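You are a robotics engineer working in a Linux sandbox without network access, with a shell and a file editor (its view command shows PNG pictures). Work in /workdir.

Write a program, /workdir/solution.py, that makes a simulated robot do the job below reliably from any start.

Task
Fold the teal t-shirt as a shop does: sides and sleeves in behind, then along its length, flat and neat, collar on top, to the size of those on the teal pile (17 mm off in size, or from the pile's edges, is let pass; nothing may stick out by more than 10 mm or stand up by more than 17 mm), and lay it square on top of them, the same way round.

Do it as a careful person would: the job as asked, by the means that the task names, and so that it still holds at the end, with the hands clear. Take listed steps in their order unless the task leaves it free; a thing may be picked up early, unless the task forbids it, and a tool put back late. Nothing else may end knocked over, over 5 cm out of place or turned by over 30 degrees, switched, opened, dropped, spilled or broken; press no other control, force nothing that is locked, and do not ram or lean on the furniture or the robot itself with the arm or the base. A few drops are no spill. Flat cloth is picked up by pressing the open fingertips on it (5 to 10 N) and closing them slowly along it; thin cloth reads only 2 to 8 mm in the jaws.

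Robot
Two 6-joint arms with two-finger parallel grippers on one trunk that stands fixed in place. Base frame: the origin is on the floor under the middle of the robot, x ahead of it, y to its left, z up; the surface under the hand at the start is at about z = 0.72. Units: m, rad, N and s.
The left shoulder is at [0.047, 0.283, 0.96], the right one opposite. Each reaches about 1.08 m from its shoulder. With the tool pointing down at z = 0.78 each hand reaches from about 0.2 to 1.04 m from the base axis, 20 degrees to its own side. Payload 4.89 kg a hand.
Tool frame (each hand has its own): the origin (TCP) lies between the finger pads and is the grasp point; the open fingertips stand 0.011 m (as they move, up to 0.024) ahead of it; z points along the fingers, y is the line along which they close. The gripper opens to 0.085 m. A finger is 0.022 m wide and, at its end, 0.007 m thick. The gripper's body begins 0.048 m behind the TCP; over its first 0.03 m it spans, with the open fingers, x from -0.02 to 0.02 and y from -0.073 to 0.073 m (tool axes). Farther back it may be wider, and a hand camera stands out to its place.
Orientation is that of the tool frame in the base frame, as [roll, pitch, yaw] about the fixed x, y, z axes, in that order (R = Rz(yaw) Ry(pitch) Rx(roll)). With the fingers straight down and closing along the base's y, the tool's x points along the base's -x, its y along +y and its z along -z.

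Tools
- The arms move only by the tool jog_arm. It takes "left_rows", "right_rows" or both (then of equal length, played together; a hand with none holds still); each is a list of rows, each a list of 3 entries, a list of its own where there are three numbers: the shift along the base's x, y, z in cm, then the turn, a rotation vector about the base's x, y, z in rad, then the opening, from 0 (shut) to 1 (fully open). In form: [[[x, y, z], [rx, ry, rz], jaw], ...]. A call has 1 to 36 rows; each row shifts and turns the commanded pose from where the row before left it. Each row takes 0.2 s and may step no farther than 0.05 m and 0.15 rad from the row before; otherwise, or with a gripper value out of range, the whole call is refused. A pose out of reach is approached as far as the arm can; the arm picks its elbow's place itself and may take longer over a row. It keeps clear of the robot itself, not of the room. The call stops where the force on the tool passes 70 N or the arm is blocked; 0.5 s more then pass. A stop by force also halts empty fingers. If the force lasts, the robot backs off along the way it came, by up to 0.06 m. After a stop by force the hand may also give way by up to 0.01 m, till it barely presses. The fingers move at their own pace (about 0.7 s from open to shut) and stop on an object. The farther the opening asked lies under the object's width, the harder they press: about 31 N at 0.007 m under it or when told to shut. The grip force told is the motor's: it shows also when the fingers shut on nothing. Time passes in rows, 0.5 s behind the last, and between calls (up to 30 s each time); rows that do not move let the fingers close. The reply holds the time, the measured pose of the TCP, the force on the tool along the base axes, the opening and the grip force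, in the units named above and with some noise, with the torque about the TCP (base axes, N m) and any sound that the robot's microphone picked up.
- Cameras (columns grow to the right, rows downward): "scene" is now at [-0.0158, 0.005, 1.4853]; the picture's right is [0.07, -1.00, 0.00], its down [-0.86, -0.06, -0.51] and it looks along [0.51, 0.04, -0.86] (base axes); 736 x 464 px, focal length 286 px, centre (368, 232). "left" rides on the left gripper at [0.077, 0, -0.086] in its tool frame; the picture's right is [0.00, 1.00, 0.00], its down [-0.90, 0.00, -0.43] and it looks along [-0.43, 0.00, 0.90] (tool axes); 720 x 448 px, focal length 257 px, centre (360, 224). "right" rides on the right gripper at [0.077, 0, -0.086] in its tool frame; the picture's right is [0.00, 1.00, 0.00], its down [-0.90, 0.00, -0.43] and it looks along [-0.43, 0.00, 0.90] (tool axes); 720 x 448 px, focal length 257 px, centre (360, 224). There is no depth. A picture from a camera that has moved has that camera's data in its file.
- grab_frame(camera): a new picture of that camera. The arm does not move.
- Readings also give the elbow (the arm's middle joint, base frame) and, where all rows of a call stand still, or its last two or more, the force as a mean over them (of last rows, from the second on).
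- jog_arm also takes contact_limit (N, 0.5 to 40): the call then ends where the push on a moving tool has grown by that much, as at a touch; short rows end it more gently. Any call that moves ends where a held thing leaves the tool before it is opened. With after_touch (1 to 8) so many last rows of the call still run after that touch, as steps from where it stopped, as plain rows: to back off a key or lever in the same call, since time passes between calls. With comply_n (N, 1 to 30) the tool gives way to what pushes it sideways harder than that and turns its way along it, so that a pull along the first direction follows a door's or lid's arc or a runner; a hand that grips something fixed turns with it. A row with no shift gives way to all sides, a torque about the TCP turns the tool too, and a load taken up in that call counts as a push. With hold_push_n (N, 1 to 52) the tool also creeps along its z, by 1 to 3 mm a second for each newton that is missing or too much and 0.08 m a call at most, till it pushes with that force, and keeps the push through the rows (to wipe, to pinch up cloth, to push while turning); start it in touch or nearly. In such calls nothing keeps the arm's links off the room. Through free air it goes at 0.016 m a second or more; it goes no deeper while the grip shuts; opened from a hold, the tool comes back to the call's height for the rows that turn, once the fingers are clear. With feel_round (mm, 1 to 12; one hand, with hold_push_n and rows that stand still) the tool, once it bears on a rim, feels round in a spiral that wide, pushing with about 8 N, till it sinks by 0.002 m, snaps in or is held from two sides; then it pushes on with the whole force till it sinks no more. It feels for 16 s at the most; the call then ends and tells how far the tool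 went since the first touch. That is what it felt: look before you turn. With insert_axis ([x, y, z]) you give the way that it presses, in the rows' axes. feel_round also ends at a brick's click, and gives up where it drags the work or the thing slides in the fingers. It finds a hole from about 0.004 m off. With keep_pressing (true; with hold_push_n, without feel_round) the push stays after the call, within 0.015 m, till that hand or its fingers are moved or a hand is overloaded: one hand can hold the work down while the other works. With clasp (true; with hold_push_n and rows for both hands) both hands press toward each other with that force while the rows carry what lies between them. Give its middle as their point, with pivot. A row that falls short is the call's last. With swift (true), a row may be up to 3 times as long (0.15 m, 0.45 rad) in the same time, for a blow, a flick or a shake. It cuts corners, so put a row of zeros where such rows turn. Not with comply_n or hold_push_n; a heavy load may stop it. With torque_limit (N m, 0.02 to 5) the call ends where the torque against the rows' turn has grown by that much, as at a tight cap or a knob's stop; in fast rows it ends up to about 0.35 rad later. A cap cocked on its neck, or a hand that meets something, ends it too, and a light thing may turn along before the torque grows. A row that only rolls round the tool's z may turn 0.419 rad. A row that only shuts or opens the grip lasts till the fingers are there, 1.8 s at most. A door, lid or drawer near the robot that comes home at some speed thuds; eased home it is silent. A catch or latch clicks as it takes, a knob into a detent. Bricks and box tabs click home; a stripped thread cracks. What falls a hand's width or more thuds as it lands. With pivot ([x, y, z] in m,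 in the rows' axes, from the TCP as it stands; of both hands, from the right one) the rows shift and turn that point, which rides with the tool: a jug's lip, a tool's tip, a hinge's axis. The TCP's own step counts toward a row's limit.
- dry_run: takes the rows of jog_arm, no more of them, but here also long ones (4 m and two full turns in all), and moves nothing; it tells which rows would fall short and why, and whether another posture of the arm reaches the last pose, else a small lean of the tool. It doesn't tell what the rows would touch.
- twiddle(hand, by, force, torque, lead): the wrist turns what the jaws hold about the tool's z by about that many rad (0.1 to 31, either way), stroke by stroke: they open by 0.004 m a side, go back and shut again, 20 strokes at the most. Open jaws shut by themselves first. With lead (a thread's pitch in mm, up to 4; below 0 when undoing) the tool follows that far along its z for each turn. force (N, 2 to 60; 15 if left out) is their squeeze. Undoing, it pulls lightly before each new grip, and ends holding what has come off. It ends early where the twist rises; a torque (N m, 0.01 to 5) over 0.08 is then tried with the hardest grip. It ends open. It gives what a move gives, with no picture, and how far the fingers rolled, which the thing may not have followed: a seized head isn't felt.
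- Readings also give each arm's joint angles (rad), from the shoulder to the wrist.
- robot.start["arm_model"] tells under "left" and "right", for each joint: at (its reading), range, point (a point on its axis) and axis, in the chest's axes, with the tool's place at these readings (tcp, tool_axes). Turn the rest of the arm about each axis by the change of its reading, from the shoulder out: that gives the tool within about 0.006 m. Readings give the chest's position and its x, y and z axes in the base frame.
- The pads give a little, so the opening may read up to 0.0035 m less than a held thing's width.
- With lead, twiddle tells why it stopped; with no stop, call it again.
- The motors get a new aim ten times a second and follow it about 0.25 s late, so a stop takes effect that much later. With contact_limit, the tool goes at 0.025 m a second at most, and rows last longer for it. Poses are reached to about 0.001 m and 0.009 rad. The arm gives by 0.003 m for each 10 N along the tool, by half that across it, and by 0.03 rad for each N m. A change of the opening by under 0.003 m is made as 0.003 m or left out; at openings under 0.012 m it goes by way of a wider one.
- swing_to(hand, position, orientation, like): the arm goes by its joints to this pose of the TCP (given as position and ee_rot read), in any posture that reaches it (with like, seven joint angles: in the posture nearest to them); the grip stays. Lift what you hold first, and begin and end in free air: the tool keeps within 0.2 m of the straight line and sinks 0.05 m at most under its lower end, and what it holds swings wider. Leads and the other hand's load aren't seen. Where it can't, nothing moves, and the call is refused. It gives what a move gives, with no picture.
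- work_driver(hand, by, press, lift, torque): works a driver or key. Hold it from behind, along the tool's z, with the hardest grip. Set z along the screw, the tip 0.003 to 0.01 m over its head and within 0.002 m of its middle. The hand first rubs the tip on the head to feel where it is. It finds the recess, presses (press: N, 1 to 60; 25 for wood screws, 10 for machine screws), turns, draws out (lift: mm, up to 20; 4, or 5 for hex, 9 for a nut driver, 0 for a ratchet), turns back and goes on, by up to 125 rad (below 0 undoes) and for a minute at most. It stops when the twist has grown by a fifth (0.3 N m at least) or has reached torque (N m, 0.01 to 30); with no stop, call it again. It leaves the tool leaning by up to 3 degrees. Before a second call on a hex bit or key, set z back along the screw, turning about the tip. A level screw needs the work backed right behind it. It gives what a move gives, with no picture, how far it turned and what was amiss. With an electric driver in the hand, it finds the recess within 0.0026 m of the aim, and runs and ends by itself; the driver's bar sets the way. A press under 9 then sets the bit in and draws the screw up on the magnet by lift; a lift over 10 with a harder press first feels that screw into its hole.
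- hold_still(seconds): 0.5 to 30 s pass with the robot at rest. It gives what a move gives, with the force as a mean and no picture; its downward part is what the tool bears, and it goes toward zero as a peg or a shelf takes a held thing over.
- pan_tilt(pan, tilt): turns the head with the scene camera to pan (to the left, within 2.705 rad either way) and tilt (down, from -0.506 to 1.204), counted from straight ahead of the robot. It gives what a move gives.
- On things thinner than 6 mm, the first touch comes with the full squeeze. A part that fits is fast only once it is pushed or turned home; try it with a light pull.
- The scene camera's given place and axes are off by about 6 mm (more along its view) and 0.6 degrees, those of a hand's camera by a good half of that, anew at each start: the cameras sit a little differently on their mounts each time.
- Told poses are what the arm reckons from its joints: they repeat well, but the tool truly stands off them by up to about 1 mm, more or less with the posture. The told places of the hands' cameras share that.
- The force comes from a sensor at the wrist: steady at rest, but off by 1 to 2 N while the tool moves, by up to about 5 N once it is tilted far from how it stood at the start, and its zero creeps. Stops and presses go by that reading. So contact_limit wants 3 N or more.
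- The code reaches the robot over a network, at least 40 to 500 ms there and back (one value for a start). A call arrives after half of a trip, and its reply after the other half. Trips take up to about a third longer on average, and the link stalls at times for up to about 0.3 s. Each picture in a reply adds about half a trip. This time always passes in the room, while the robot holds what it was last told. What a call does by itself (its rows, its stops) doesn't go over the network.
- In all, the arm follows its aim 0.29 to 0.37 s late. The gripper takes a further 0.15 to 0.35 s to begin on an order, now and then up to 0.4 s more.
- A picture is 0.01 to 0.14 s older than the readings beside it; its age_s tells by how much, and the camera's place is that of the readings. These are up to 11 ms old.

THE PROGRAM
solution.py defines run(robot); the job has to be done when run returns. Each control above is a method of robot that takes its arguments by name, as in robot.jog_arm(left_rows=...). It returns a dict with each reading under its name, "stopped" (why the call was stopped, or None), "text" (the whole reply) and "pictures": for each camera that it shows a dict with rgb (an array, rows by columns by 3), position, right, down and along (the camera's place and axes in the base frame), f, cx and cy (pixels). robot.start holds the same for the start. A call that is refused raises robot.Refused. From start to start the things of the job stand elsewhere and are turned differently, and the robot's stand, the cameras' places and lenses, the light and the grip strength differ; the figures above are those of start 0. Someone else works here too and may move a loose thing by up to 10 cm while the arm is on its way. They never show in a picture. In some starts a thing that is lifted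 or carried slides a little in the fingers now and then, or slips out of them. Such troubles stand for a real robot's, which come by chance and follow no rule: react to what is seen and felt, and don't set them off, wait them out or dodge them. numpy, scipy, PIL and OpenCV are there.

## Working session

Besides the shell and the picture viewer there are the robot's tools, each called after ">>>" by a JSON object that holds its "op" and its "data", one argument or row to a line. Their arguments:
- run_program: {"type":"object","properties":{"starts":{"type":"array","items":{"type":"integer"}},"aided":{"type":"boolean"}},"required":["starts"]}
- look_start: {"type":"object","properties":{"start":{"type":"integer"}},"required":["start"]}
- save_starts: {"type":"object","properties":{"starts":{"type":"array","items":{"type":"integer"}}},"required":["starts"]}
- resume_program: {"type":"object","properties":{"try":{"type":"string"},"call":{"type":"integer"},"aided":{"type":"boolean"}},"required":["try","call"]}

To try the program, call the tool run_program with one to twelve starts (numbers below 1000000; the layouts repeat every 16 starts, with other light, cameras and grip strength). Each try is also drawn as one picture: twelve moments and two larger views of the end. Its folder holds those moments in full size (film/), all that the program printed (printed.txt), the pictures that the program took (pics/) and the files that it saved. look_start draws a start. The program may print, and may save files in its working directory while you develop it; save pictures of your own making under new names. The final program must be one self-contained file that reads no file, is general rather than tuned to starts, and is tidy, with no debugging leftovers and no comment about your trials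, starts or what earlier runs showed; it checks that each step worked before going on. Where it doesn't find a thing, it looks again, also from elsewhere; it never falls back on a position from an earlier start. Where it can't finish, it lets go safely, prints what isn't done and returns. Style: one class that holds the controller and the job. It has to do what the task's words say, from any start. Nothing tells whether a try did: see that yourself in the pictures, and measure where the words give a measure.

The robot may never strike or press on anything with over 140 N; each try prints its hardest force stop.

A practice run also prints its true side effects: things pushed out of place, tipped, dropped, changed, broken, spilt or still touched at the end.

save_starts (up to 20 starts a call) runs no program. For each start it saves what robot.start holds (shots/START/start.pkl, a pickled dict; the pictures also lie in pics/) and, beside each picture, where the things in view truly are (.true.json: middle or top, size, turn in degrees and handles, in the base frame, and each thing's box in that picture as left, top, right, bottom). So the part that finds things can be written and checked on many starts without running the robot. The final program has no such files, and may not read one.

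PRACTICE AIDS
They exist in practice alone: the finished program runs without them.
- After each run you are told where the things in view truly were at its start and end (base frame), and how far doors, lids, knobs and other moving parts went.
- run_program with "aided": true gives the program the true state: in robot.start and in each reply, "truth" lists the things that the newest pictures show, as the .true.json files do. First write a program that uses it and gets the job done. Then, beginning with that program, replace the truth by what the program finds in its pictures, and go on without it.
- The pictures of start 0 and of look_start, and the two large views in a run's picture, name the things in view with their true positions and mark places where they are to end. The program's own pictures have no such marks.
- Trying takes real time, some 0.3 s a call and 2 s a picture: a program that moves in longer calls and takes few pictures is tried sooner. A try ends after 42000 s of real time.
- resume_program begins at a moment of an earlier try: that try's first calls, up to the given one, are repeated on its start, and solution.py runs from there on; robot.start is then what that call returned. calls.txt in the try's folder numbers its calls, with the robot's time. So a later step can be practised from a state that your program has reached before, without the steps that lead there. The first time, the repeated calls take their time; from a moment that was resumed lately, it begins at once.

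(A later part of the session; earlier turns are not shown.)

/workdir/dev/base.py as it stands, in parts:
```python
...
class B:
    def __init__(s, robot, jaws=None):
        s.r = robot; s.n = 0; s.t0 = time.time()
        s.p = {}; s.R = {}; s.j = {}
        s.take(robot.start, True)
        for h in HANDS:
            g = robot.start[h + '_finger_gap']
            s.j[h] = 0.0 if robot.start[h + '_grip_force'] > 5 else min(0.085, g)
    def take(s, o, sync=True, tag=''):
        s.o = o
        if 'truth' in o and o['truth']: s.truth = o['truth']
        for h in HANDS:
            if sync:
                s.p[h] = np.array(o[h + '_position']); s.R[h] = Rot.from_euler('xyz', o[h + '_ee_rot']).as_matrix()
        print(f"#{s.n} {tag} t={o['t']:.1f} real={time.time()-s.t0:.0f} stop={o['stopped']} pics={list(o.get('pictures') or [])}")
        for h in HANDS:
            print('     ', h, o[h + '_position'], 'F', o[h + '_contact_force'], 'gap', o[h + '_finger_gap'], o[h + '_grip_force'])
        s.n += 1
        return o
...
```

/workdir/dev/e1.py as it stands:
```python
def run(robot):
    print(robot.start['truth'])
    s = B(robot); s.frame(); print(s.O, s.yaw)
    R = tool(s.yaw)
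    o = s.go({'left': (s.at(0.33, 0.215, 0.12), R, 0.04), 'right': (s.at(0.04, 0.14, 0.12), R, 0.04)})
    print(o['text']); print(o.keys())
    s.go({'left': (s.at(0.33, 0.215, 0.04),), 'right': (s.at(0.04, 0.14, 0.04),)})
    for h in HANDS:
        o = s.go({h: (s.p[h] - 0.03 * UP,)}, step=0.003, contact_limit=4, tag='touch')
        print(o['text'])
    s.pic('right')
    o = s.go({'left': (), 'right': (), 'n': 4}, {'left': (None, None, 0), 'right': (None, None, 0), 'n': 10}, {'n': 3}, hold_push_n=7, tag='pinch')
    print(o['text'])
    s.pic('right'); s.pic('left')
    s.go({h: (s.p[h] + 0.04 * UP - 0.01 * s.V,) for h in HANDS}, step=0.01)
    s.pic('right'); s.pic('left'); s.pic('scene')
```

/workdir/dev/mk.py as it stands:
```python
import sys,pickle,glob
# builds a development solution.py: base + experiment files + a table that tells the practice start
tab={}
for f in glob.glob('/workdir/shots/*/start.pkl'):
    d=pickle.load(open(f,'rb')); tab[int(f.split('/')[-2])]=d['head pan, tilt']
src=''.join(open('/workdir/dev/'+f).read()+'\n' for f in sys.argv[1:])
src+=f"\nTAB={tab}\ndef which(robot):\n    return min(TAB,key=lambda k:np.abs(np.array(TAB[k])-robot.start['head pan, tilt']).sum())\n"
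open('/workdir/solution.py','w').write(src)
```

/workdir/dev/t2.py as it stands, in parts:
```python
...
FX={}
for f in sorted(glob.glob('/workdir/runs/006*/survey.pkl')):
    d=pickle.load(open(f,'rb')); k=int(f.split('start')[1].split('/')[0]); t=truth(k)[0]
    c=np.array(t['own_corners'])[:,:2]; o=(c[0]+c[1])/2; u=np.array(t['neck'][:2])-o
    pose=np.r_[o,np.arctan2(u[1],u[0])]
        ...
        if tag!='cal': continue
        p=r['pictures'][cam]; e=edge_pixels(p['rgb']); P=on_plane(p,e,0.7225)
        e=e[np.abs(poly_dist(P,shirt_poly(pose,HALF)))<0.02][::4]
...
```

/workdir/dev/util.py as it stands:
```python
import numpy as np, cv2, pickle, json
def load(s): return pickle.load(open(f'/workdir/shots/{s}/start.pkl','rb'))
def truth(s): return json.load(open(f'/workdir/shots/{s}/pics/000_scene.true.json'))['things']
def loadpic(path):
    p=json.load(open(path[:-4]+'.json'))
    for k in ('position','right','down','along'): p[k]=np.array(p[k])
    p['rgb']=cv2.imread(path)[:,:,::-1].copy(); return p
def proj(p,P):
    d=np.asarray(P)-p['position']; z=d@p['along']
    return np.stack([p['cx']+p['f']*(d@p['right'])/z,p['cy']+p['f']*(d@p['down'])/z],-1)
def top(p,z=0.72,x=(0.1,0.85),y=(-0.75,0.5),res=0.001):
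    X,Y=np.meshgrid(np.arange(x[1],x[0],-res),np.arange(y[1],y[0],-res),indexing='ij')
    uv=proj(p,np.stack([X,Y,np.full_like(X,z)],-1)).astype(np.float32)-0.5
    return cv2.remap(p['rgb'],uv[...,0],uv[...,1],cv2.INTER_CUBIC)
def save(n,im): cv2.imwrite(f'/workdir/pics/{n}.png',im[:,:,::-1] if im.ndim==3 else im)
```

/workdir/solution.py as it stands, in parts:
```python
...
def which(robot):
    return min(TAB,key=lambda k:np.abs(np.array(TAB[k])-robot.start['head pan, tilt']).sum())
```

```bash
cd /workdir && cat > dev/main.py <<'EOF'
"""Folds a t-shirt that lies back up, as a shop does, and lays it on the pile beside it."""
from collections import namedtuple

import cv2
import numpy as np
from scipy import ndimage
from scipy.optimize import least_squares
from scipy.spatial.transform import Rotation

HANDS = ("left", "right")
SIDE = {"left": 1, "right": -1}
UP = np.array([0.0, 0.0, 1.0])
FINGERS_DOWN = np.diag([-1.0, 1.0, -1.0])
OPEN = 0.085

# Where the inner finger stands, the way from it to the cloth's edge, and the hand's yaw.
Grip = namedtuple("Grip", "point out yaw")
# A folded shirt seen from above; yaw points to its collar.
Box = namedtuple("Box", "centre yaw length width")


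class NotDone(Exception):
    """The job can't be carried on."""


def heading(yaw):
    return np.array([np.cos(yaw), np.sin(yaw)])


def axes(yaw):
    """Rows: the directions ahead and to the left of a heading."""
    return np.array([heading(yaw), heading(yaw + np.pi / 2)])


def wrap(angle):
    return (angle + np.pi) % (2 * np.pi) - np.pi


def pose(point, z, yaw, gap, lean=(0.0, 0.0)):
    """Place of the fingertips, yaw, opening, and the way and angle by which the wrist leans."""
    return np.r_[point, z, yaw, gap, lean]


def changed(old, shift=(0.0, 0.0), rise=0.0, gap=None):
    return pose(old[:2] + shift, old[2] + rise, old[3], old[4] if gap is None else gap, old[5:])


def outline_distance(points, corners):
    """Distance of each point from a closed polygon, signed by the side on which it lies."""
    sides = np.roll(corners, -1, 0) - corners
    offset = points[:, None] - corners
    along = np.clip((offset * sides).sum(2) / (sides * sides).sum(1), 0, 1)
    distance = np.linalg.norm(offset - along[..., None] * sides, axis=2)
    i, k = np.arange(len(points)), distance.argmin(1)
    return distance[i, k] * np.sign(offset[i, k, 1] * sides[k, 0] - offset[i, k, 0] * sides[k, 1])


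class ShirtFolder:
    # Rough cut of half a t-shirt (along it from the hem, across from its middle); it is fitted to the pictures.
    CUT = np.array([[0.0, 0.165], [0.265, 0.165], [0.25, 0.205], [0.34, 0.26],
                    [0.40, 0.16], [0.438, 0.067], [0.45, 0.054], [0.435, 0.023]])
    HEM, ARMPIT, CUFF_LOW, CUFF_HIGH, SHOULDER, NECK_SIDE, NECK_POINT, NAPE = range(8)
    MOUNT_EDGE = 0.17      # the robot's own mounting plate reaches this far ahead
    CLOTH = 0.003          # thickness of the open shirt
    BITE = 0.030           # how far inside an edge the inner finger stands
    GRID = 0.004           # cell of the top view

    def __init__(self, robot):
        self.robot = robot
        self.reply = robot.start
        self.table = 0.72
        self.aim, self.poses = {}, {}
        self.mount_error = {name: np.zeros(6) for name in ("scene",) + HANDS}
        self.origin, self.yaw, self.cut = None, None, self.CUT
        self.pile_points, self.pile_top, self.pile = None, None, None
        for hand in HANDS:
            self.adopt_reading(hand, OPEN)

    # ---- moving ----

    @staticmethod
    def finger_length(gap):
        """How far the fingertips stand ahead of the TCP; they swing on a parallelogram."""
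        return 0.024 - 0.057 + np.sqrt(0.057 ** 2 - (gap / 2 - 0.006) ** 2)

    def tcp(self, p):
        turn = Rotation.from_rotvec([-p[6], p[5], 0]) * Rotation.from_rotvec(p[3] * UP)
        frame = turn.as_matrix() @ FINGERS_DOWN
        return p[:3] - frame[:, 2] * self.finger_length(p[4]), frame

    def adopt_reading(self, hand, gap=None, pressed=False):
        """Takes the measured pose for the commanded one; a pressing arm has given way a little."""
        gap = self.poses[hand][4] if gap is None else gap
        position = np.array(self.reply[hand + "_position"])
        frame = Rotation.from_euler("xyz", self.reply[hand + "_ee_rot"]).as_matrix()
        if pressed:
            position[2] -= 0.00035 * max(self.reply[hand + "_contact_force"][2], 0)
        lean = -frame[:2, 2]
        lean = lean * np.arccos(np.clip(-frame[2, 2], -1, 1)) / max(np.linalg.norm(lean), 1e-9)
        upright = Rotation.from_rotvec([lean[1], -lean[0], 0]).as_matrix() @ frame
        joints = self.reply[hand + "_joint angles"]
        wound = SIDE[hand] * (joints[6] - joints[0])
        yaw = wound + wrap(np.arctan2(-upright[1, 0], -upright[0, 0]) - wound)
        tip = position + frame[:, 2] * self.finger_length(gap)
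        self.aim[hand], self.poses[hand] = (position, frame), pose(tip[:2], tip[2], yaw, gap, lean)

    def move(self, *legs, **options):
        """Each leg gives poses by hand and may give the least number of "rows". Tells whether it was stopped."""
        hands = [hand for hand in HANDS if any(hand in leg for leg in legs)]
        path = [{hand: self.poses[hand] for hand in hands}]
        for leg in legs:
            start = path[-1]
            goal = {hand: leg.get(hand, start[hand]) for hand in hands}
            count = leg.get("rows", 1)
            for hand in hands:
                change = goal[hand] - start[hand]
                turn = np.hypot(change[3], np.linalg.norm(change[5:]))
                count = max(count, (np.linalg.norm(change[:3]) + 0.024 * turn + 0.3 * abs(change[4])) / 0.044, turn / 0.125)
            for share in np.linspace(0, 1, int(np.ceil(count)) + 1)[1:]:
                path.append({hand: start[hand] + share * (goal[hand] - start[hand]) for hand in hands})
        for first in range(1, len(path), 36):
            rows = {hand + "_rows": [self.row(hand, step[hand]) for step in path[first:first + 36]] for hand in hands}
            self.reply = self.robot.jog_arm(**rows, **options)
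            if self.reply["stopped"] or options:
                for hand in hands:
                    self.adopt_reading(hand, pressed=True)
            if self.reply["stopped"]:
                if "contact_limit" not in options:
                    raise NotDone("a move was stopped: " + str(self.reply["stopped"]))
                return True
        return False

    def row(self, hand, p):
        position, frame = self.tcp(p)
        shift = 100 * (position - self.aim[hand][0])
        turn = Rotation.from_matrix(frame @ self.aim[hand][1].T).as_rotvec()
        self.aim[hand], self.poses[hand] = (position, frame), p
        return [shift.tolist(), turn.tolist(), float(np.clip(p[4] / OPEN, 0, 1))]

    def feel_height(self, hand, point, highest, lowest):
        over = pose(point, highest, self.poses[hand][3], 0.03)
        self.move({hand: changed(over, rise=0.1)}, {hand: over}, {"rows": 2})
        touched = self.move({hand: changed(over, rise=lowest - highest), "rows": (highest - lowest) / 0.0025}, contact_limit=4)
        height = self.reply[hand + "_position"][2] - self.finger_length(0.03)
        self.move({hand: changed(over, rise=0.1)})
        if not touched:
            raise NotDone("no surface was felt where one was seen")
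        return height

    # ---- seeing ----

    @staticmethod
    def teal_mask(rgb):
        r, g, b = np.moveaxis(cv2.GaussianBlur(rgb.astype(np.float32), (0, 0), 0.8), 2, 0)
        mask = (g - r > 0.12 * (g + r) + 3) & (np.abs(b - g) < 0.6 * (g - r) + 2)
        mask = cv2.morphologyEx(mask.astype(np.uint8), cv2.MORPH_OPEN, np.ones((3, 3), np.uint8))
        return ndimage.binary_fill_holes(mask).astype(np.uint8)

    def edge_pixels(self, picture):
        """For each teal patch, the sub-pixel points where it borders on the wooden top."""
        mask, image = self.teal_mask(picture["rgb"]), picture["rgb"].astype(np.float32)
        steps = np.linspace(-3, 3, 25)
        patches = []
        for contour in cv2.findContours(mask, cv2.RETR_EXTERNAL, cv2.CHAIN_APPROX_NONE)[0]:
            if len(contour) < 80:
                continue
            line = ndimage.gaussian_filter1d(contour[:, 0].astype(float), 1.5, axis=0, mode="wrap")
            tangent = np.roll(line, -2, 0) - np.roll(line, 2, 0)
            normal = np.c_[-tangent[:, 1], tangent[:, 0]] / (np.linalg.norm(tangent, axis=1)[:, None] + 1e-9)
            across = (line[:, None] + steps[None, :, None] * normal[:, None]).astype(np.float32)
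            r, g, b = np.moveaxis(cv2.remap(image, across[..., 0], across[..., 1], cv2.INTER_LINEAR), 2, 0)
            teal = (g + b) / 2 - r
            inside = np.clip((teal - teal[:, -1:]) / np.maximum(teal[:, :1] - teal[:, -1:], 1), 0, 1).mean(1)
            points = line + normal * 6.25 * (inside - 0.5)[:, None] + 0.5
            wood = r[:, -1] - b[:, -1] > 0.11 * (r[:, -1] + b[:, -1]) + 4
            framed = ((points > 5) & (points < np.array(mask.shape[::-1]) - 5)).all(1)
            if (wood & framed).sum() > 20:
                patches.append(points[wood & framed])
        return patches

    def camera(self, picture, error=None):
        error = self.mount_error[picture["camera"]] if error is None else error
        frame = np.array([picture["right"], picture["down"], picture["along"]]).T
        return np.array(picture["position"]) + frame @ error[:3], frame @ Rotation.from_rotvec(error[3:]).as_matrix()

    def on_plane(self, picture, pixels, z, error=None):
        place, frame = self.camera(picture, error)
        rays = np.c_[(pixels - (picture["cx"], picture["cy"])) / picture["f"], np.ones(len(pixels))] @ frame.T
        return (place + rays * (z - place[2]) / np.minimum(rays[:, 2:], -1e-3))[:, :2]

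    def teal_at(self, picture, points, z):
        place, frame = self.camera(picture)
        seen = (np.insert(points, 2, z, axis=-1) - place) @ frame
        pixels = picture["f"] * seen[..., :2] / np.maximum(seen[..., 2:], 1e-3) + (picture["cx"] - 0.5, picture["cy"] - 0.5)
        return cv2.remap(self.teal_mask(picture["rgb"]), pixels.astype(np.float32), None, cv2.INTER_NEAREST)

    def picture(self, camera):
        return dict(self.robot.grab_frame(camera=camera)["pictures"][camera], camera=camera)

    def rest_pose(self, hand):
        return pose((0.48, 0.36 * SIDE[hand]), self.table + 0.28, -SIDE[hand] * np.pi / 4, OPEN)

    def look_down(self, hand, point, yaw, height):
        """A picture from straight above a point, the other hand out of the way."""
        legs = {other: self.rest_pose(other) for other in HANDS}
        legs[hand] = pose(point + 0.045 * heading(yaw), self.table + height, yaw, OPEN, 0.25 * heading(yaw))
        self.move(legs, {"rows": 2})
        for each in HANDS:
            self.adopt_reading(each)
        return self.picture(hand)

    def edge_near(self, picture, point, z):
        patches = [self.on_plane(picture, pixels, z) for pixels in self.edge_pixels(picture)]
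        patches = [points for points in patches if np.ptp(points, axis=0).min() > 0.1]
        if not patches:
            raise NotDone("no teal cloth is in view")
        return min(patches, key=lambda points: np.linalg.norm((points.min(0) + points.max(0)) / 2 - point))

    def at(self, along, across):
        """Base frame place of a point given in the shirt's own axes."""
        return self.origin + np.array([along, across]) @ axes(self.yaw)

    @staticmethod
    def outline(origin, yaw, cut):
        return np.vstack([cut, cut[::-1] * (1, -1)]) @ axes(yaw) + origin

    def spot_things(self, picture):
        """Finds the open shirt and the pile roughly in one picture; tells whether both were there."""
        cells = np.stack(np.meshgrid(np.arange(-0.1, 1.1, self.GRID), np.arange(-0.9, 0.9, self.GRID), indexing="ij"), -1)
        teal = self.teal_at(picture, cells, self.table) * (cells[..., 0] > self.MOUNT_EDGE)
        half, best = 90, (0.0,)
        for scale in (0.9, 1.0, 1.1):
            for yaw in np.radians(np.arange(-60, 61, 3)):
                start = -0.23 * scale * heading(yaw)
                corners = self.outline(start, yaw, scale * self.CUT) / self.GRID + half
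                shape = cv2.fillPoly(np.zeros((2 * half + 1,) * 2, np.float32), [np.rint(corners[:, ::-1]).astype(np.int32)], 1)
                pattern = 2 * shape - cv2.dilate(shape, np.ones((13, 13), np.uint8))
                _, score, _, (j, i) = cv2.minMaxLoc(cv2.matchTemplate(teal.astype(np.float32), pattern / shape.sum(), cv2.TM_CCORR))
                if score > best[0]:
                    best = (score, cells[i + half, j + half] + start, yaw, scale * self.CUT)
        if best[0] < 0.7:
            return False
        self.origin, self.yaw, self.cut = best[1:]
        return True

    def measure_shirt(self):
        """Fits the shirt's outline, and with it the mounting errors of the hand cameras, to views from all round."""
        middle = self.at(self.cut[self.NECK_POINT, 0] / 2, 0)
        views = []
        for ahead, aside, height, yaw in ((-0.03, 0.16, 0.35, 0.3), (0.04, 0.15, 0.31, 2.7), (0.0, 0.14, 0.19, 1.57)):
            self.move({hand: pose(middle + (ahead, aside * SIDE[hand]), self.table + height, -yaw * SIDE[hand], OPEN)
                       for hand in HANDS}, {"rows": 3})
            views += [self.picture(hand) for hand in HANDS]
        z = self.table + self.CLOTH
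        rough = self.outline(self.origin, self.yaw, self.cut)
        edges = [np.vstack(self.edge_pixels(view) + [np.zeros((0, 2))]) for view in views]
        edges = [e[np.abs(outline_distance(self.on_plane(view, e, z), rough)) < 0.04][::4] for view, e in zip(views, edges)]

        def unpack(x):
            return x[:2], x[2], self.cut + np.r_[0, x[3:18]].reshape(-1, 2), dict(zip(HANDS, x[18:].reshape(2, 6)))

        def misfit(x):
            origin, yaw, cut, errors = unpack(x)
            points = np.vstack([self.on_plane(view, e, z, errors[view["camera"]]) for view, e in zip(views, edges)])
            return np.r_[outline_distance(points, self.outline(origin, yaw, cut)) / 0.001,
                         x[3:18] / 0.005, x[18:] / np.tile(np.repeat([0.003, 0.006], 3), 2)]

        place = least_squares(lambda x: misfit(np.r_[x, np.zeros(27)]), np.r_[self.origin, self.yaw], loss="soft_l1", f_scale=3, max_nfev=15).x
        fit = least_squares(misfit, np.r_[place, np.zeros(27)], loss="cauchy", f_scale=2, x_scale=0.01, max_nfev=20)
        if np.median(np.abs(fit.fun)) > 1.2:
            return False
        self.origin, self.yaw, self.cut, errors = unpack(fit.x)
        self.mount_error.update(errors)
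        self.views = views
        return True

    def spot_pile(self, pictures):
        cells = np.stack(np.meshgrid(np.arange(self.MOUNT_EDGE, 0.9, self.GRID), np.arange(-0.9, 0.9, self.GRID), indexing="ij"), -1)
        shirt = outline_distance(cells.reshape(-1, 2), self.outline(self.origin, self.yaw, self.cut)).reshape(cells.shape[:2]) < 0.008
        best = None
        for picture in pictures:
            teal = cv2.morphologyEx(self.teal_at(picture, cells, self.table) * ~shirt, cv2.MORPH_OPEN, np.ones((5, 5), np.uint8))
            labels, count = ndimage.label(teal)
            for label in range(1, count + 1):
                points = cells[labels == label]
                if 0.025 < len(points) * self.GRID ** 2 < 0.1:
                    place = self.camera(picture)[0]
                    points = points + (place[:2] - points) * 0.025 / (place[2] - self.table)
                    slant = np.linalg.norm(points.mean(0) - place[:2]) / (place[2] - self.table)
                    if best is None or slant < best[0]:
                        best = (slant, points)
        return None if best is None else best[1].mean(0)

    @staticmethod
    def fit_box(points, yaw=None):
        """The rectangle of a folded shirt; without a yaw, the end with the neck's hollow is taken for the collar."""
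        known = yaw is not None
        if not known:
            _, (a, b), degrees = cv2.minAreaRect(points.astype(np.float32))
            yaw = np.radians(degrees) + (np.pi / 2 if b > a else 0)
        for _ in range(3):
            u, v = axes(yaw) @ points.T
            middle_u, middle_v = (u.min() + u.max()) / 2, (v.min() + v.max()) / 2
            flank = np.abs(u - middle_u) < 0.36 * np.ptp(u)
            lines = [np.polyfit(u[flank & side] - middle_u, v[flank & side], 1) for side in (v > middle_v, v < middle_v)]
            used, yaw = yaw, yaw + np.arctan((lines[0][0] + lines[1][0]) / 2)
        middle_v, width = (lines[0][1] + lines[1][1]) / 2, lines[0][1] - lines[1][1]
        spine = np.abs(v - middle_v) < 0.1 * width
        if not known and u.max() - u[spine].max() < u[spine].min() - u.min():
            yaw += np.pi
        return Box(np.array([middle_u, middle_v]) @ axes(used), wrap(yaw), np.ptp(u), width)

    def measure_pile(self, near):
        for _ in range(3):
            picture = self.look_down("right", near, 0.0, 0.36)
            z = self.table + 0.03 if self.pile_top is None else self.pile_top - 0.01
            self.pile_points = self.edge_near(picture, near, z)
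            self.pile = self.fit_box(self.pile_points)
            if np.linalg.norm(self.pile.centre - near) < 0.02:
                return
            near = self.pile.centre

    # ---- handling cloth ----

    def pinch(self, grips, gap, thickness, press=7):
        """Presses the open fingertips on the cloth and closes them along it, the inner finger staying in place."""
        down = {hand: pose(g.point + g.out * gap / 2, self.table + thickness, g.yaw, gap) for hand, g in grips.items()}
        self.move({hand: changed(p, rise=0.12) for hand, p in down.items()},
                  {hand: changed(p, rise=0.03) for hand, p in down.items()}, dict(down, rows=3))
        shut = {hand: changed(down[hand], -g.out * (gap / 2 - 0.002), gap=0) for hand, g in grips.items()}
        self.move({}, dict(shut, rows=gap / 0.0068), {}, hold_push_n=press)
        return all(self.reply[hand + "_finger_gap"] > 0.001 for hand in grips)

    def turn_over(self, grips, creases, across, lean, lay=0.012, pull=0.0):
        """Carries the held edge over the crease (a point of it for each hand) so that the cloth hangs straight under the hands."""
        legs, ways = [], {}
        if pull > 0.003:
            legs.append(dict({hand: changed(self.poses[hand], pull * across, 0.008) for hand in grips}, rows=pull / 0.02))
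        reach = {hand: (g.point - creases[hand]) @ across for hand, g in grips.items()}
        count = 2 * int(np.ceil(max(reach.values()) / 0.026))
        for share in np.linspace(0, 1, count + 1)[1:]:
            leg = {}
            for hand, g in grips.items():
                ways[hand] = g.out - 2 * (g.out @ across) * across
                skew = np.arcsin(g.out[0] * across[1] - g.out[1] * across[0])
                z = self.table + self.CLOTH + share * (lay - self.CLOTH) + self.ARCH * reach[hand] * (1 - abs(2 * share - 1))
                leg[hand] = pose(g.point + (pull - 2 * share * reach[hand]) * across, z, g.yaw + 2 * share * skew, 0, share * lean * ways[hand])
            legs.append(leg)
        self.move(*legs)
        return ways

    ARCH = 0.95
    def let_go(self, ways, slide=0.035, gap=0.022):
        """Opens a little and draws the fingers off over the edge, which combs out the pinched pleat."""
        held = {hand: self.poses[hand] for hand in ways}
        self.move({hand: changed(p, rise=0.006, gap=gap) for hand, p in held.items()},
                  dict({hand: changed(p, rise=0.007, gap=gap) for hand, p in held.items()}, rows=2),
                  dict({hand: changed(p, slide * ways[hand], self.COMB_RISE, gap) for hand, p in held.items()}, rows=3),
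                  {hand: changed(p, slide * ways[hand], 0.14, gap) for hand, p in held.items()})
    COMB_RISE = 0.012

    # ---- the job ----

    SIDE_LEAN = 0.6
    SIDE_LAY = 0.010
    def fold_side(self, far, pull=0.0):
        side = SIDE[far]
        near = HANDS[side > 0]
        ahead, across = axes(self.yaw) * [[1], [side]]
        low, high = self.cut[self.CUFF_LOW], self.cut[self.CUFF_HIGH]
        slant = np.arctan2(*(high - low)[::-1])
        out = across * np.cos(slant) - ahead * np.sin(slant)
        cuff = self.at(*(low + 0.7 * (high - low)) * (1, side))
        hem = self.at(0.045, side * self.cut[self.HEM, 1])
        hem = hem + ahead * max(self.MOUNT_EDGE + 0.058 - hem[0], 0) / ahead[0]
        grips = {near: Grip(hem - (self.BITE - 0.001) * across, across, self.yaw + side * np.pi),
                 far: Grip(cuff - self.BITE * out, out, self.yaw + side * slant)}
        if not self.pinch(grips, 0.04, self.CLOTH):
            raise NotDone("the side was not caught")
        self.origin = self.origin + 0.005 * across
        grips = {hand: g._replace(point=g.point + 0.005 * across) for hand, g in grips.items()}
        half = self.pile.width / 2
        creases = {near: self.at(0, side * (half - 0.005)), far: self.at(0, side * half)}
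        self.let_go(self.turn_over(grips, creases, across, self.SIDE_LEAN, self.SIDE_LAY, pull))
        self.origin = self.origin + pull * across

    def measure_strip(self):
        middle = self.at(self.cut[self.NECK_POINT, 0] / 2, 0)
        picture = self.look_down("right", middle, self.yaw + np.pi / 2, 0.34)
        points = self.edge_near(picture, middle, self.table + 0.005)
        strip = self.fit_box(points, self.yaw)
        self.origin, self.yaw = strip.centre - heading(strip.yaw) * strip.length / 2, strip.yaw
        return strip, (points - self.origin) @ axes(self.yaw).T

    CROSS_LEAN = 0.4
    CROSS_BITE = 0.034
    CROSS_IN = 0.014
    CROSS_LAY = 0.02
    def fold_length(self):
        strip, points = self.measure_strip()
        ahead = heading(self.yaw)
        grips = {}
        for hand in HANDS:
            u, v = points[:, 0], SIDE[hand] * points[:, 1]
            inside = np.median(v[(v > 0.05) & (np.abs(u - strip.length + 0.06) < 0.02)]) - self.CROSS_IN
            edge = np.median(u[(u > strip.length - 0.05) & (np.abs(v - inside) < 0.004)])
            grips[hand] = Grip(self.at(edge - self.CROSS_BITE, SIDE[hand] * inside), ahead, self.yaw - SIDE[hand] * np.pi / 2)
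        if not self.pinch(grips, self.CROSS_BITE + 0.012, 0.005):
            raise NotDone("the shoulders were not caught")
        self.origin = self.origin + 0.005 * ahead
        grips = {hand: g._replace(point=g.point + 0.005 * ahead) for hand, g in grips.items()}
        crease = self.at(strip.length - self.pile.length - 0.003, 0)
        nearest = min((g.point - 2 * ((g.point - crease) @ ahead) * ahead)[0] for g in grips.values())
        pull = max(self.MOUNT_EDGE + 0.078 + 0.08 * self.CROSS_LEAN + 0.035 - nearest, 0) / ahead[0]
        self.let_go(self.turn_over(grips, dict.fromkeys(HANDS, crease), ahead, self.CROSS_LEAN, self.CROSS_LAY, pull), gap=0.026)
        self.origin = self.origin + pull * ahead

    def measure_packet(self):
        near = self.at(self.pile.length / 2, 0)
        picture = self.look_down("right", near, self.yaw + np.pi / 2, 0.3)
        points = self.edge_near(picture, near, self.table + 0.01)
        return self.fit_box(points, self.yaw + np.pi), points

    def survey(self):
        if not self.spot_things(dict(self.robot.start["pictures"]["scene"], camera="scene")):
            raise NotDone("no shirt")
        self.move({hand: self.rest_pose(hand) for hand in HANDS})
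        self.table = self.feel_height("left", self.at(0.15, 0.225), self.table + 0.025, self.table - 0.03)
        if not self.measure_shirt():
            raise NotDone("no fit")
        near = self.spot_pile(self.views)
        self.move({hand: self.rest_pose(hand) for hand in HANDS})
        self.pile_top = self.feel_height("right", near, self.table + 0.09, self.table + 0.005)
        self.measure_pile(near)
EOF
cat > dev/trace.py <<'EOF'
import time, pickle, traceback
np.set_printoptions(precision=4, suppress=True, linewidth=200)
class Traced:
    def __init__(s, robot):
        s.r = robot; s.start = robot.start; s.Refused = robot.Refused; s.n = 0; s.t0 = time.time()
    def __getattr__(s, name):
        def call(**kw):
            o = getattr(s.r, name)(**kw); s.n += 1
            who = [f.name for f in traceback.extract_stack()[:-1] if f.name not in ('move', 'picture')][-2:]
            line = f"#{s.n} {name} {'/'.join(who)} t={o.get('t')} real={time.time()-s.t0:.0f} {o.get('stopped') or ''}"
            if name == 'jog_arm':
                for h in HANDS:
                    if h + '_rows' in kw: line += f" | {h[0]} {o[h+'_position']} F{o[h+'_contact_force']} g{o[h+'_finger_gap']} {o[h+'_grip_force']}"
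            print(line)
            if name == 'grab_frame':
                for t in o.get('truth') or []:
                    if t['name'] == 'teal t-shirt': print('   TRUE', {k: v for k, v in t.items() if k not in ('name', 'box')})
            return o
        return call
def keep(s, tag):
    st = {k: getattr(s, k) for k in ('table', 'mount_error', 'origin', 'yaw', 'cut', 'pile_top')}
    st['pile'] = tuple(s.pile); st['gaps'] = {h: s.poses[h][4] for h in HANDS}; st['call'] = s.robot.n
    pickle.dump(st, open(f'state_{tag}.pkl', 'wb')); print('KEEP', tag, s.robot.n, s.origin, s.yaw)
def run(robot):
    try: experiment(Traced(robot), which(robot))
    except Exception: traceback.print_exc(file=__import__('sys').stdout)
    print(' ' * 3500)
EOF
cat > dev/e4.py <<'EOF'
def experiment(robot, k):
    s = ShirtFolder(robot)
    par = {7: {}, 23: dict(CROSS_LEAN=0.0), 39: dict(CROSS_LEAN=0.7), 55: dict(CROSS_BITE=0.028), 71: dict(CROSS_BITE=0.04, ARCH=0.8), 87: dict(SIDE_LEAN=0.3, COMB_RISE=0.005),
           103: dict(SIDE_LEAN=0.9, ARCH=0.8), 119: dict(COMB_RISE=0.005, CROSS_LAY=0.016)}[k]
    print('PAR', par); s.__dict__.update(par)
    s.survey(); print('M', s.table, s.pile_top, s.pile, s.cut.ravel()); keep(s, 'survey')
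    s.fold_side('left'); s.look_down('right', s.at(0.22, -0.03), s.yaw + np.pi / 2, 0.34)
    s.move({h: s.rest_pose(h) for h in HANDS})
    s.fold_side('right'); keep(s, 'strip')
    s.move({h: s.rest_pose(h) for h in HANDS})
    s.fold_length(); print('M packet', s.measure_packet()[0]); keep(s, 'packet')
    s.move({h: s.rest_pose(h) for h in HANDS}); s.picture('scene')
EOF
cd dev; cat > t3.py <<'EOF'
from util import *; from main import *
import glob,time
np.set_printoptions(precision=3,suppress=True,linewidth=200)
class Fake:
    def __init__(s,d): s.start=d['start']; s.v=iter(d['views'])
    def jog_arm(s,**k):
        for a,rows in k.items():
            if a.endswith('rows'):
                for r in rows: assert np.linalg.norm(r[0])<5 and np.linalg.norm(r[1])<.15
        return s.start
    def grab_frame(s,camera): return next(s.v)[2]
for f in sorted(glob.glob('/workdir/runs/006*/survey.pkl')):
    d=pickle.load(open(f,'rb')); k=int(f.split('start')[1].split('/')[0]); t=truth(k)
    c=np.array(t[0]['own_corners'])[:,:2]; o=(c[0]+c[1])/2
    s=ShirtFolder(Fake(d)); t0=time.time()
    a=s.spot_things(dict(d['start']['pictures']['scene'],camera='scene')); e0=s.origin-o
    b=s.measure_shirt(); n=s.spot_pile(s.views); pt=[x for x in d['truth'] if 'folded' in x['name']][0]
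    bx=s.fit_box(s.edge_near(dict(d['views'][9][2]['pictures']['right'],camera='right'),n,0.752))
    print(k,a,b,e0,s.origin-o,n-pt['centre'][:2],bx.centre-pt['centre'][:2],'%.1f %.3f %.3f  %.1fs'%(np.degrees(bx.yaw)-90-pt['yaw'],bx.length,bx.width,time.time()-t0))
EOF
python3 t3.py
```

```text
0 True True [-0.009 -0.007] [-0.     0.001] [ 0.01 -0.01] [-0.002  0.001] -0.4 0.221 0.178  1.7s
10 True True [ 0.015 -0.011] [0.    0.001] [ 0.025 -0.001] [-0.002  0.002] -0.1 0.220 0.177  1.5s
12 True True [ 0.01  -0.012] [-0.002  0.001] [ 0.023 -0.026] [-0.004  0.002] -0.3 0.221 0.179  1.8s
13 True True [0.013 0.003] [-0.002  0.002] [-0.038  0.012] [-0.004  0.001] -0.1 0.221 0.179  1.4s
15 True True [ 0.005 -0.001] [-0.002  0.001] [-0.008 -0.003] [-0.002  0.   ] -0.1 0.222 0.179  1.7s
23 True True [0.    0.008] [-0.002  0.001] [-0.009 -0.006] [-0.004 -0.   ] 0.5 0.222 0.178  1.2s
39 True True [ 0.008 -0.004] [0.001 0.   ] [-0.004 -0.   ] [-0.002  0.   ] 0.8 0.220 0.177  1.4s
4 True True [ 0.009 -0.001] [0. 0.] [0.024 0.003] [-0.002 -0.   ] 0.0 0.220 0.177  1.7s
5 True True [0.003 0.001] [0.001 0.001] [-0.019 -0.006] [-0.002  0.   ] 0.1 0.221 0.177  1.4sTraceback (most recent call last):
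  File "/workdir/dev/t3.py", line 18, in <module>
    bx=s.fit_box(s.edge_near(dict(d['views'][9][2]['pictures']['right'],camera='right'),n,0.752))
                 ~~~~~~~~~~~^^^^^^^^^^^^^^^^^^^^^^^^^^^^^^^^^^^^^^^^^^^^^^^^^^^^^^^^^^^^^^^^^^^^
  File "/workdir/dev/main.py", line 217, in edge_near
    return min(patches, key=lambda points: np.linalg.norm((points.min(0) + points.max(0)) / 2 - point))
  File "/workdir/dev/main.py", line 217, in <lambda>
    return min(patches, key=lambda points: np.linalg.norm((points.min(0) + points.max(0)) / 2 - point))
                                                          ~~~~~~~~~~~~~~~~~~~~~~~~~~~~~~~~~~~~^~~~~~~
TypeError: unsupported operand type(s) for -: 'float' and 'NoneType'
```

```bash
cd /workdir/dev && python3 - <<'EOF'
s=open('main.py').read()
a=s.index("        best = None\n        for picture in pictures:"); b=s.index("    @staticmethod\n    def fit_box")
s=s[:a]+'''        patches = []
        for picture in pictures:
            teal = cv2.morphologyEx(self.teal_at(picture, cells, self.table) * ~shirt, cv2.MORPH_OPEN, np.ones((11, 11), np.uint8))
            labels, count = ndimage.label(teal)
            patches += [cells[labels == label] for label in range(1, count + 1)]
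        patches = [points for points in patches if 0.012 < len(points) * self.GRID ** 2 < 0.1]
        return max(patches, key=len).mean(0) if patches else None

'''+s[b:]
s=s.replace("points = line + normal * 6.25 * (inside - 0.5)[:, None] + 0.5","points = line + normal * (6.25 * (inside - 0.5) + 0.6)[:, None] + 0.5")
s=s.replace('''        near = self.spot_pile(self.views)
        self.move({hand: self.rest_pose(hand) for hand in HANDS})
        self.pile_top = self.feel_height("right", near, self.table + 0.09, self.table + 0.005)
        self.measure_pile(near)
''','''        self.measure_pile(self.spot_pile(self.views + [dict(self.robot.start["pictures"]["scene"], camera="scene")]))
        self.pile_top = self.feel_height("right", self.pile.centre, self.table + 0.09, self.table + 0.005)
        self.measure_pile(self.pile.centre)
        self.move({hand: self.rest_pose(hand) for hand in HANDS})
''').replace("self.pile_top - 0.01\n","self.pile_top - 0.015\n")
open('main.py','w').write(s)
EOF
sed -i 's/0.752/0.747/' t3.py; python3 t3.py | tail -4; cd ..; python3 dev/mk.py main.py trace.py e4.py
```

```text
4 True True [ 0.009 -0.001] [-0.001 -0.   ] [ 0.005 -0.032] [-0.002 -0.   ] 0.1 0.225 0.181  1.6s
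5 True True [0.003 0.001] [-0.     0.001] [ 0.013 -0.048] [-0.001  0.   ] 0.1 0.226 0.181  1.2s
6 True True [ 0.009 -0.01 ] [-0.003 -0.001] [ 0.032 -0.065] [-0.002 -0.002] 1.1 0.226 0.182  1.9s
9 True True [0.008 0.004] [-0.001 -0.002] [ 0.013 -0.024] [-0.001 -0.003] 1.0 0.226 0.181  1.7s
```

>>> {"op": "run_program", "data": {
  "starts": [7,23,39,55,71,87,103,119],
  "aided": true
}}

```text
start 7: the program ran to its end; ended at 114 s after 45 calls; force stops 0; side effects: none; picture: runs/007_start7/film.png
truly, at the start (base frame, m): teal t-shirt middle [0.477, 0.01, 0.722], its own corners (two of the hem, then the upper outer ends) [[0.238, -0.146, 0.722], [0.254, 0.187, 0.722], [0.604, 0.256, 0.723], [0.58, -0.248, 0.723]], the middle of its top edge [0.68, 0.0, 0.722], 100% lying open; folded teal t-shirt middle [0.462, -0.446, 0.751], turned -97.0 degrees; folded teal t-shirt middle [0.46, -0.46, 0.73], turned -99.0 degrees
truly, at the end (base frame, m): teal t-shirt middle [0.378, 0.012, 0.734], its own corners (two of the hem, then the upper outer ends) [[0.254, 0.001, 0.738], [0.252, 0.041, 0.738], [0.389, -0.027, 0.75], [0.414, -0.093, 0.721]], the middle of its top edge [0.297, 0.024, 0.734], 28% lying open; folded teal t-shirt middle [0.462, -0.446, 0.751], turned -97.0 degrees; folded teal t-shirt middle [0.46, -0.46, 0.73], turned -99.0 degrees

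start 23: the program ran to its end; ended at 129 s after 45 calls; force stops 0; side effects: none; picture: runs/007_start23/film.png
truly, at the start (base frame, m): teal t-shirt middle [0.477, 0.01, 0.722], its own corners (two of the hem, then the upper outer ends) [[0.238, -0.146, 0.722], [0.254, 0.187, 0.722], [0.604, 0.256, 0.723], [0.58, -0.248, 0.723]], the middle of its top edge [0.68, 0.0, 0.722], 100% lying open; folded teal t-shirt middle [0.462, -0.446, 0.751], turned -97.0 degrees; folded teal t-shirt middle [0.46, -0.46, 0.73], turned -99.0 degrees
truly, at the end (base frame, m): teal t-shirt middle [0.351, 0.015, 0.735], its own corners (two of the hem, then the upper outer ends) [[0.236, 0.002, 0.738], [0.233, 0.037, 0.739], [0.345, -0.044, 0.746], [0.375, 0.026, 0.724]], the middle of its top edge [0.264, 0.018, 0.735], 25% lying open; folded teal t-shirt middle [0.462, -0.446, 0.751], turned -97.0 degrees; folded teal t-shirt middle [0.46, -0.46, 0.73], turned -99.0 degrees

start 39: the program ran to its end; ended at 111 s after 45 calls; force stops 0; side effects: none; picture: runs/007_start39/film.png
truly, at the start (base frame, m): teal t-shirt middle [0.477, 0.01, 0.722], its own corners (two of the hem, then the upper outer ends) [[0.238, -0.146, 0.722], [0.254, 0.187, 0.722], [0.604, 0.256, 0.723], [0.58, -0.248, 0.723]], the middle of its top edge [0.68, 0.0, 0.722], 100% lying open; folded teal t-shirt middle [0.462, -0.446, 0.751], turned -97.0 degrees; folded teal t-shirt middle [0.46, -0.46, 0.73], turned -99.0 degrees
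truly, at the end (base frame, m): teal t-shirt middle [0.404, 0.02, 0.733], its own corners (two of the hem, then the upper outer ends) [[0.281, -0.004, 0.738], [0.279, 0.049, 0.738], [0.411, -0.037, 0.74], [0.399, -0.037, 0.729]], the middle of its top edge [0.329, 0.017, 0.731], 26% lying open; folded teal t-shirt middle [0.462, -0.446, 0.751], turned -97.0 degrees; folded teal t-shirt middle [0.46, -0.46, 0.73], turned -99.0 degrees

start 55: the program ran to its end; ended at 109 s after 39 calls; force stops 0; side effects: class tee is still touched; picture: runs/007_start55/film.png
truly, at the start (base frame, m): teal t-shirt middle [0.477, 0.01, 0.722], its own corners (two of the hem, then the upper outer ends) [[0.238, -0.146, 0.722], [0.254, 0.187, 0.722], [0.604, 0.256, 0.723], [0.58, -0.248, 0.723]], the middle of its top edge [0.68, 0.0, 0.722], 100% lying open; folded teal t-shirt middle [0.462, -0.446, 0.751], turned -97.0 degrees; folded teal t-shirt middle [0.46, -0.46, 0.73], turned -99.0 degrees
truly, at the end (base frame, m): teal t-shirt middle [0.479, 0.01, 0.727], its own corners (two of the hem, then the upper outer ends) [[0.25, 0.0, 0.738], [0.253, 0.04, 0.739], [0.586, -0.061, 0.727], [0.598, 0.059, 0.738]], the middle of its top edge [0.672, 0.005, 0.73], 50% lying open; folded teal t-shirt middle [0.462, -0.446, 0.751], turned -97.0 degrees; folded teal t-shirt middle [0.46, -0.46, 0.73], turned -99.0 degrees

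start 71: the program ran to its end; ended at 122 s after 45 calls; force stops 0; side effects: none; picture: runs/007_start71/film.png
truly, at the start (base frame, m): teal t-shirt middle [0.477, 0.01, 0.722], its own corners (two of the hem, then the upper outer ends) [[0.238, -0.146, 0.722], [0.254, 0.187, 0.722], [0.604, 0.256, 0.723], [0.58, -0.248, 0.723]], the middle of its top edge [0.68, 0.0, 0.722], 100% lying open; folded teal t-shirt middle [0.462, -0.446, 0.751], turned -97.0 degrees; folded teal t-shirt middle [0.46, -0.46, 0.73], turned -99.0 degrees
truly, at the end (base frame, m): teal t-shirt middle [0.374, 0.012, 0.733], its own corners (two of the hem, then the upper outer ends) [[0.251, -0.009, 0.738], [0.25, 0.037, 0.739], [0.363, -0.04, 0.746], [0.397, -0.054, 0.729]], the middle of its top edge [0.29, 0.033, 0.739], 27% lying open; folded teal t-shirt middle [0.462, -0.446, 0.751], turned -97.0 degrees; folded teal t-shirt middle [0.46, -0.46, 0.73], turned -99.0 degrees

start 87: the program ran to its end; ended at 105 s after 45 calls; force stops 0; side effects: none; picture: runs/007_start87/film.png
truly, at the start (base frame, m): teal t-shirt middle [0.477, 0.01, 0.722], its own corners (two of the hem, then the upper outer ends) [[0.238, -0.146, 0.722], [0.254, 0.187, 0.722], [0.604, 0.256, 0.723], [0.58, -0.248, 0.723]], the middle of its top edge [0.68, 0.0, 0.722], 100% lying open; folded teal t-shirt middle [0.462, -0.446, 0.751], turned -97.0 degrees; folded teal t-shirt middle [0.46, -0.46, 0.73], turned -99.0 degrees
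truly, at the end (base frame, m): teal t-shirt middle [0.381, 0.015, 0.733], its own corners (two of the hem, then the upper outer ends) [[0.254, 0.005, 0.738], [0.255, 0.045, 0.737], [0.389, -0.03, 0.75], [0.401, -0.071, 0.732]], the middle of its top edge [0.296, 0.019, 0.737], 26% lying open; folded teal t-shirt middle [0.462, -0.446, 0.751], turned -97.0 degrees; folded teal t-shirt middle [0.46, -0.46, 0.73], turned -99.0 degrees

start 103: the program ran to its end; ended at 116 s after 45 calls; force stops 0; side effects: none; picture: runs/007_start103/film.png
truly, at the start (base frame, m): teal t-shirt middle [0.477, 0.01, 0.722], its own corners (two of the hem, then the upper outer ends) [[0.238, -0.146, 0.722], [0.254, 0.187, 0.722], [0.604, 0.256, 0.723], [0.58, -0.248, 0.723]], the middle of its top edge [0.68, 0.0, 0.722], 100% lying open; folded teal t-shirt middle [0.462, -0.446, 0.751], turned -97.0 degrees; folded teal t-shirt middle [0.46, -0.46, 0.73], turned -99.0 degrees
truly, at the end (base frame, m): teal t-shirt middle [0.371, 0.015, 0.734], its own corners (two of the hem, then the upper outer ends) [[0.255, -0.01, 0.737], [0.251, 0.03, 0.737], [0.363, -0.041, 0.74], [0.396, -0.027, 0.729]], the middle of its top edge [0.278, 0.02, 0.733], 27% lying open; folded teal t-shirt middle [0.462, -0.446, 0.751], turned -97.0 degrees; folded teal t-shirt middle [0.46, -0.46, 0.73], turned -99.0 degrees

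start 119: the program ran to its end; ended at 126 s after 45 calls; force stops 0; side effects: none; picture: runs/007_start119/film.png
truly, at the start (base frame, m): teal t-shirt middle [0.477, 0.01, 0.722], its own corners (two of the hem, then the upper outer ends) [[0.238, -0.146, 0.722], [0.254, 0.187, 0.722], [0.604, 0.256, 0.723], [0.58, -0.248, 0.723]], the middle of its top edge [0.68, 0.0, 0.722], 100% lying open; folded teal t-shirt middle [0.462, -0.446, 0.751], turned -97.0 degrees; folded teal t-shirt middle [0.46, -0.46, 0.73], turned -99.0 degrees
truly, at the end (base frame, m): teal t-shirt middle [0.38, 0.012, 0.733], its own corners (two of the hem, then the upper outer ends) [[0.255, -0.004, 0.738], [0.25, 0.032, 0.737], [0.374, -0.044, 0.747], [0.399, -0.058, 0.735]], the middle of its top edge [0.296, 0.013, 0.735], 25% lying open; folded teal t-shirt middle [0.462, -0.446, 0.751], turned -97.0 degrees; folded teal t-shirt middle [0.46, -0.46, 0.73], turned -99.0 degrees
```

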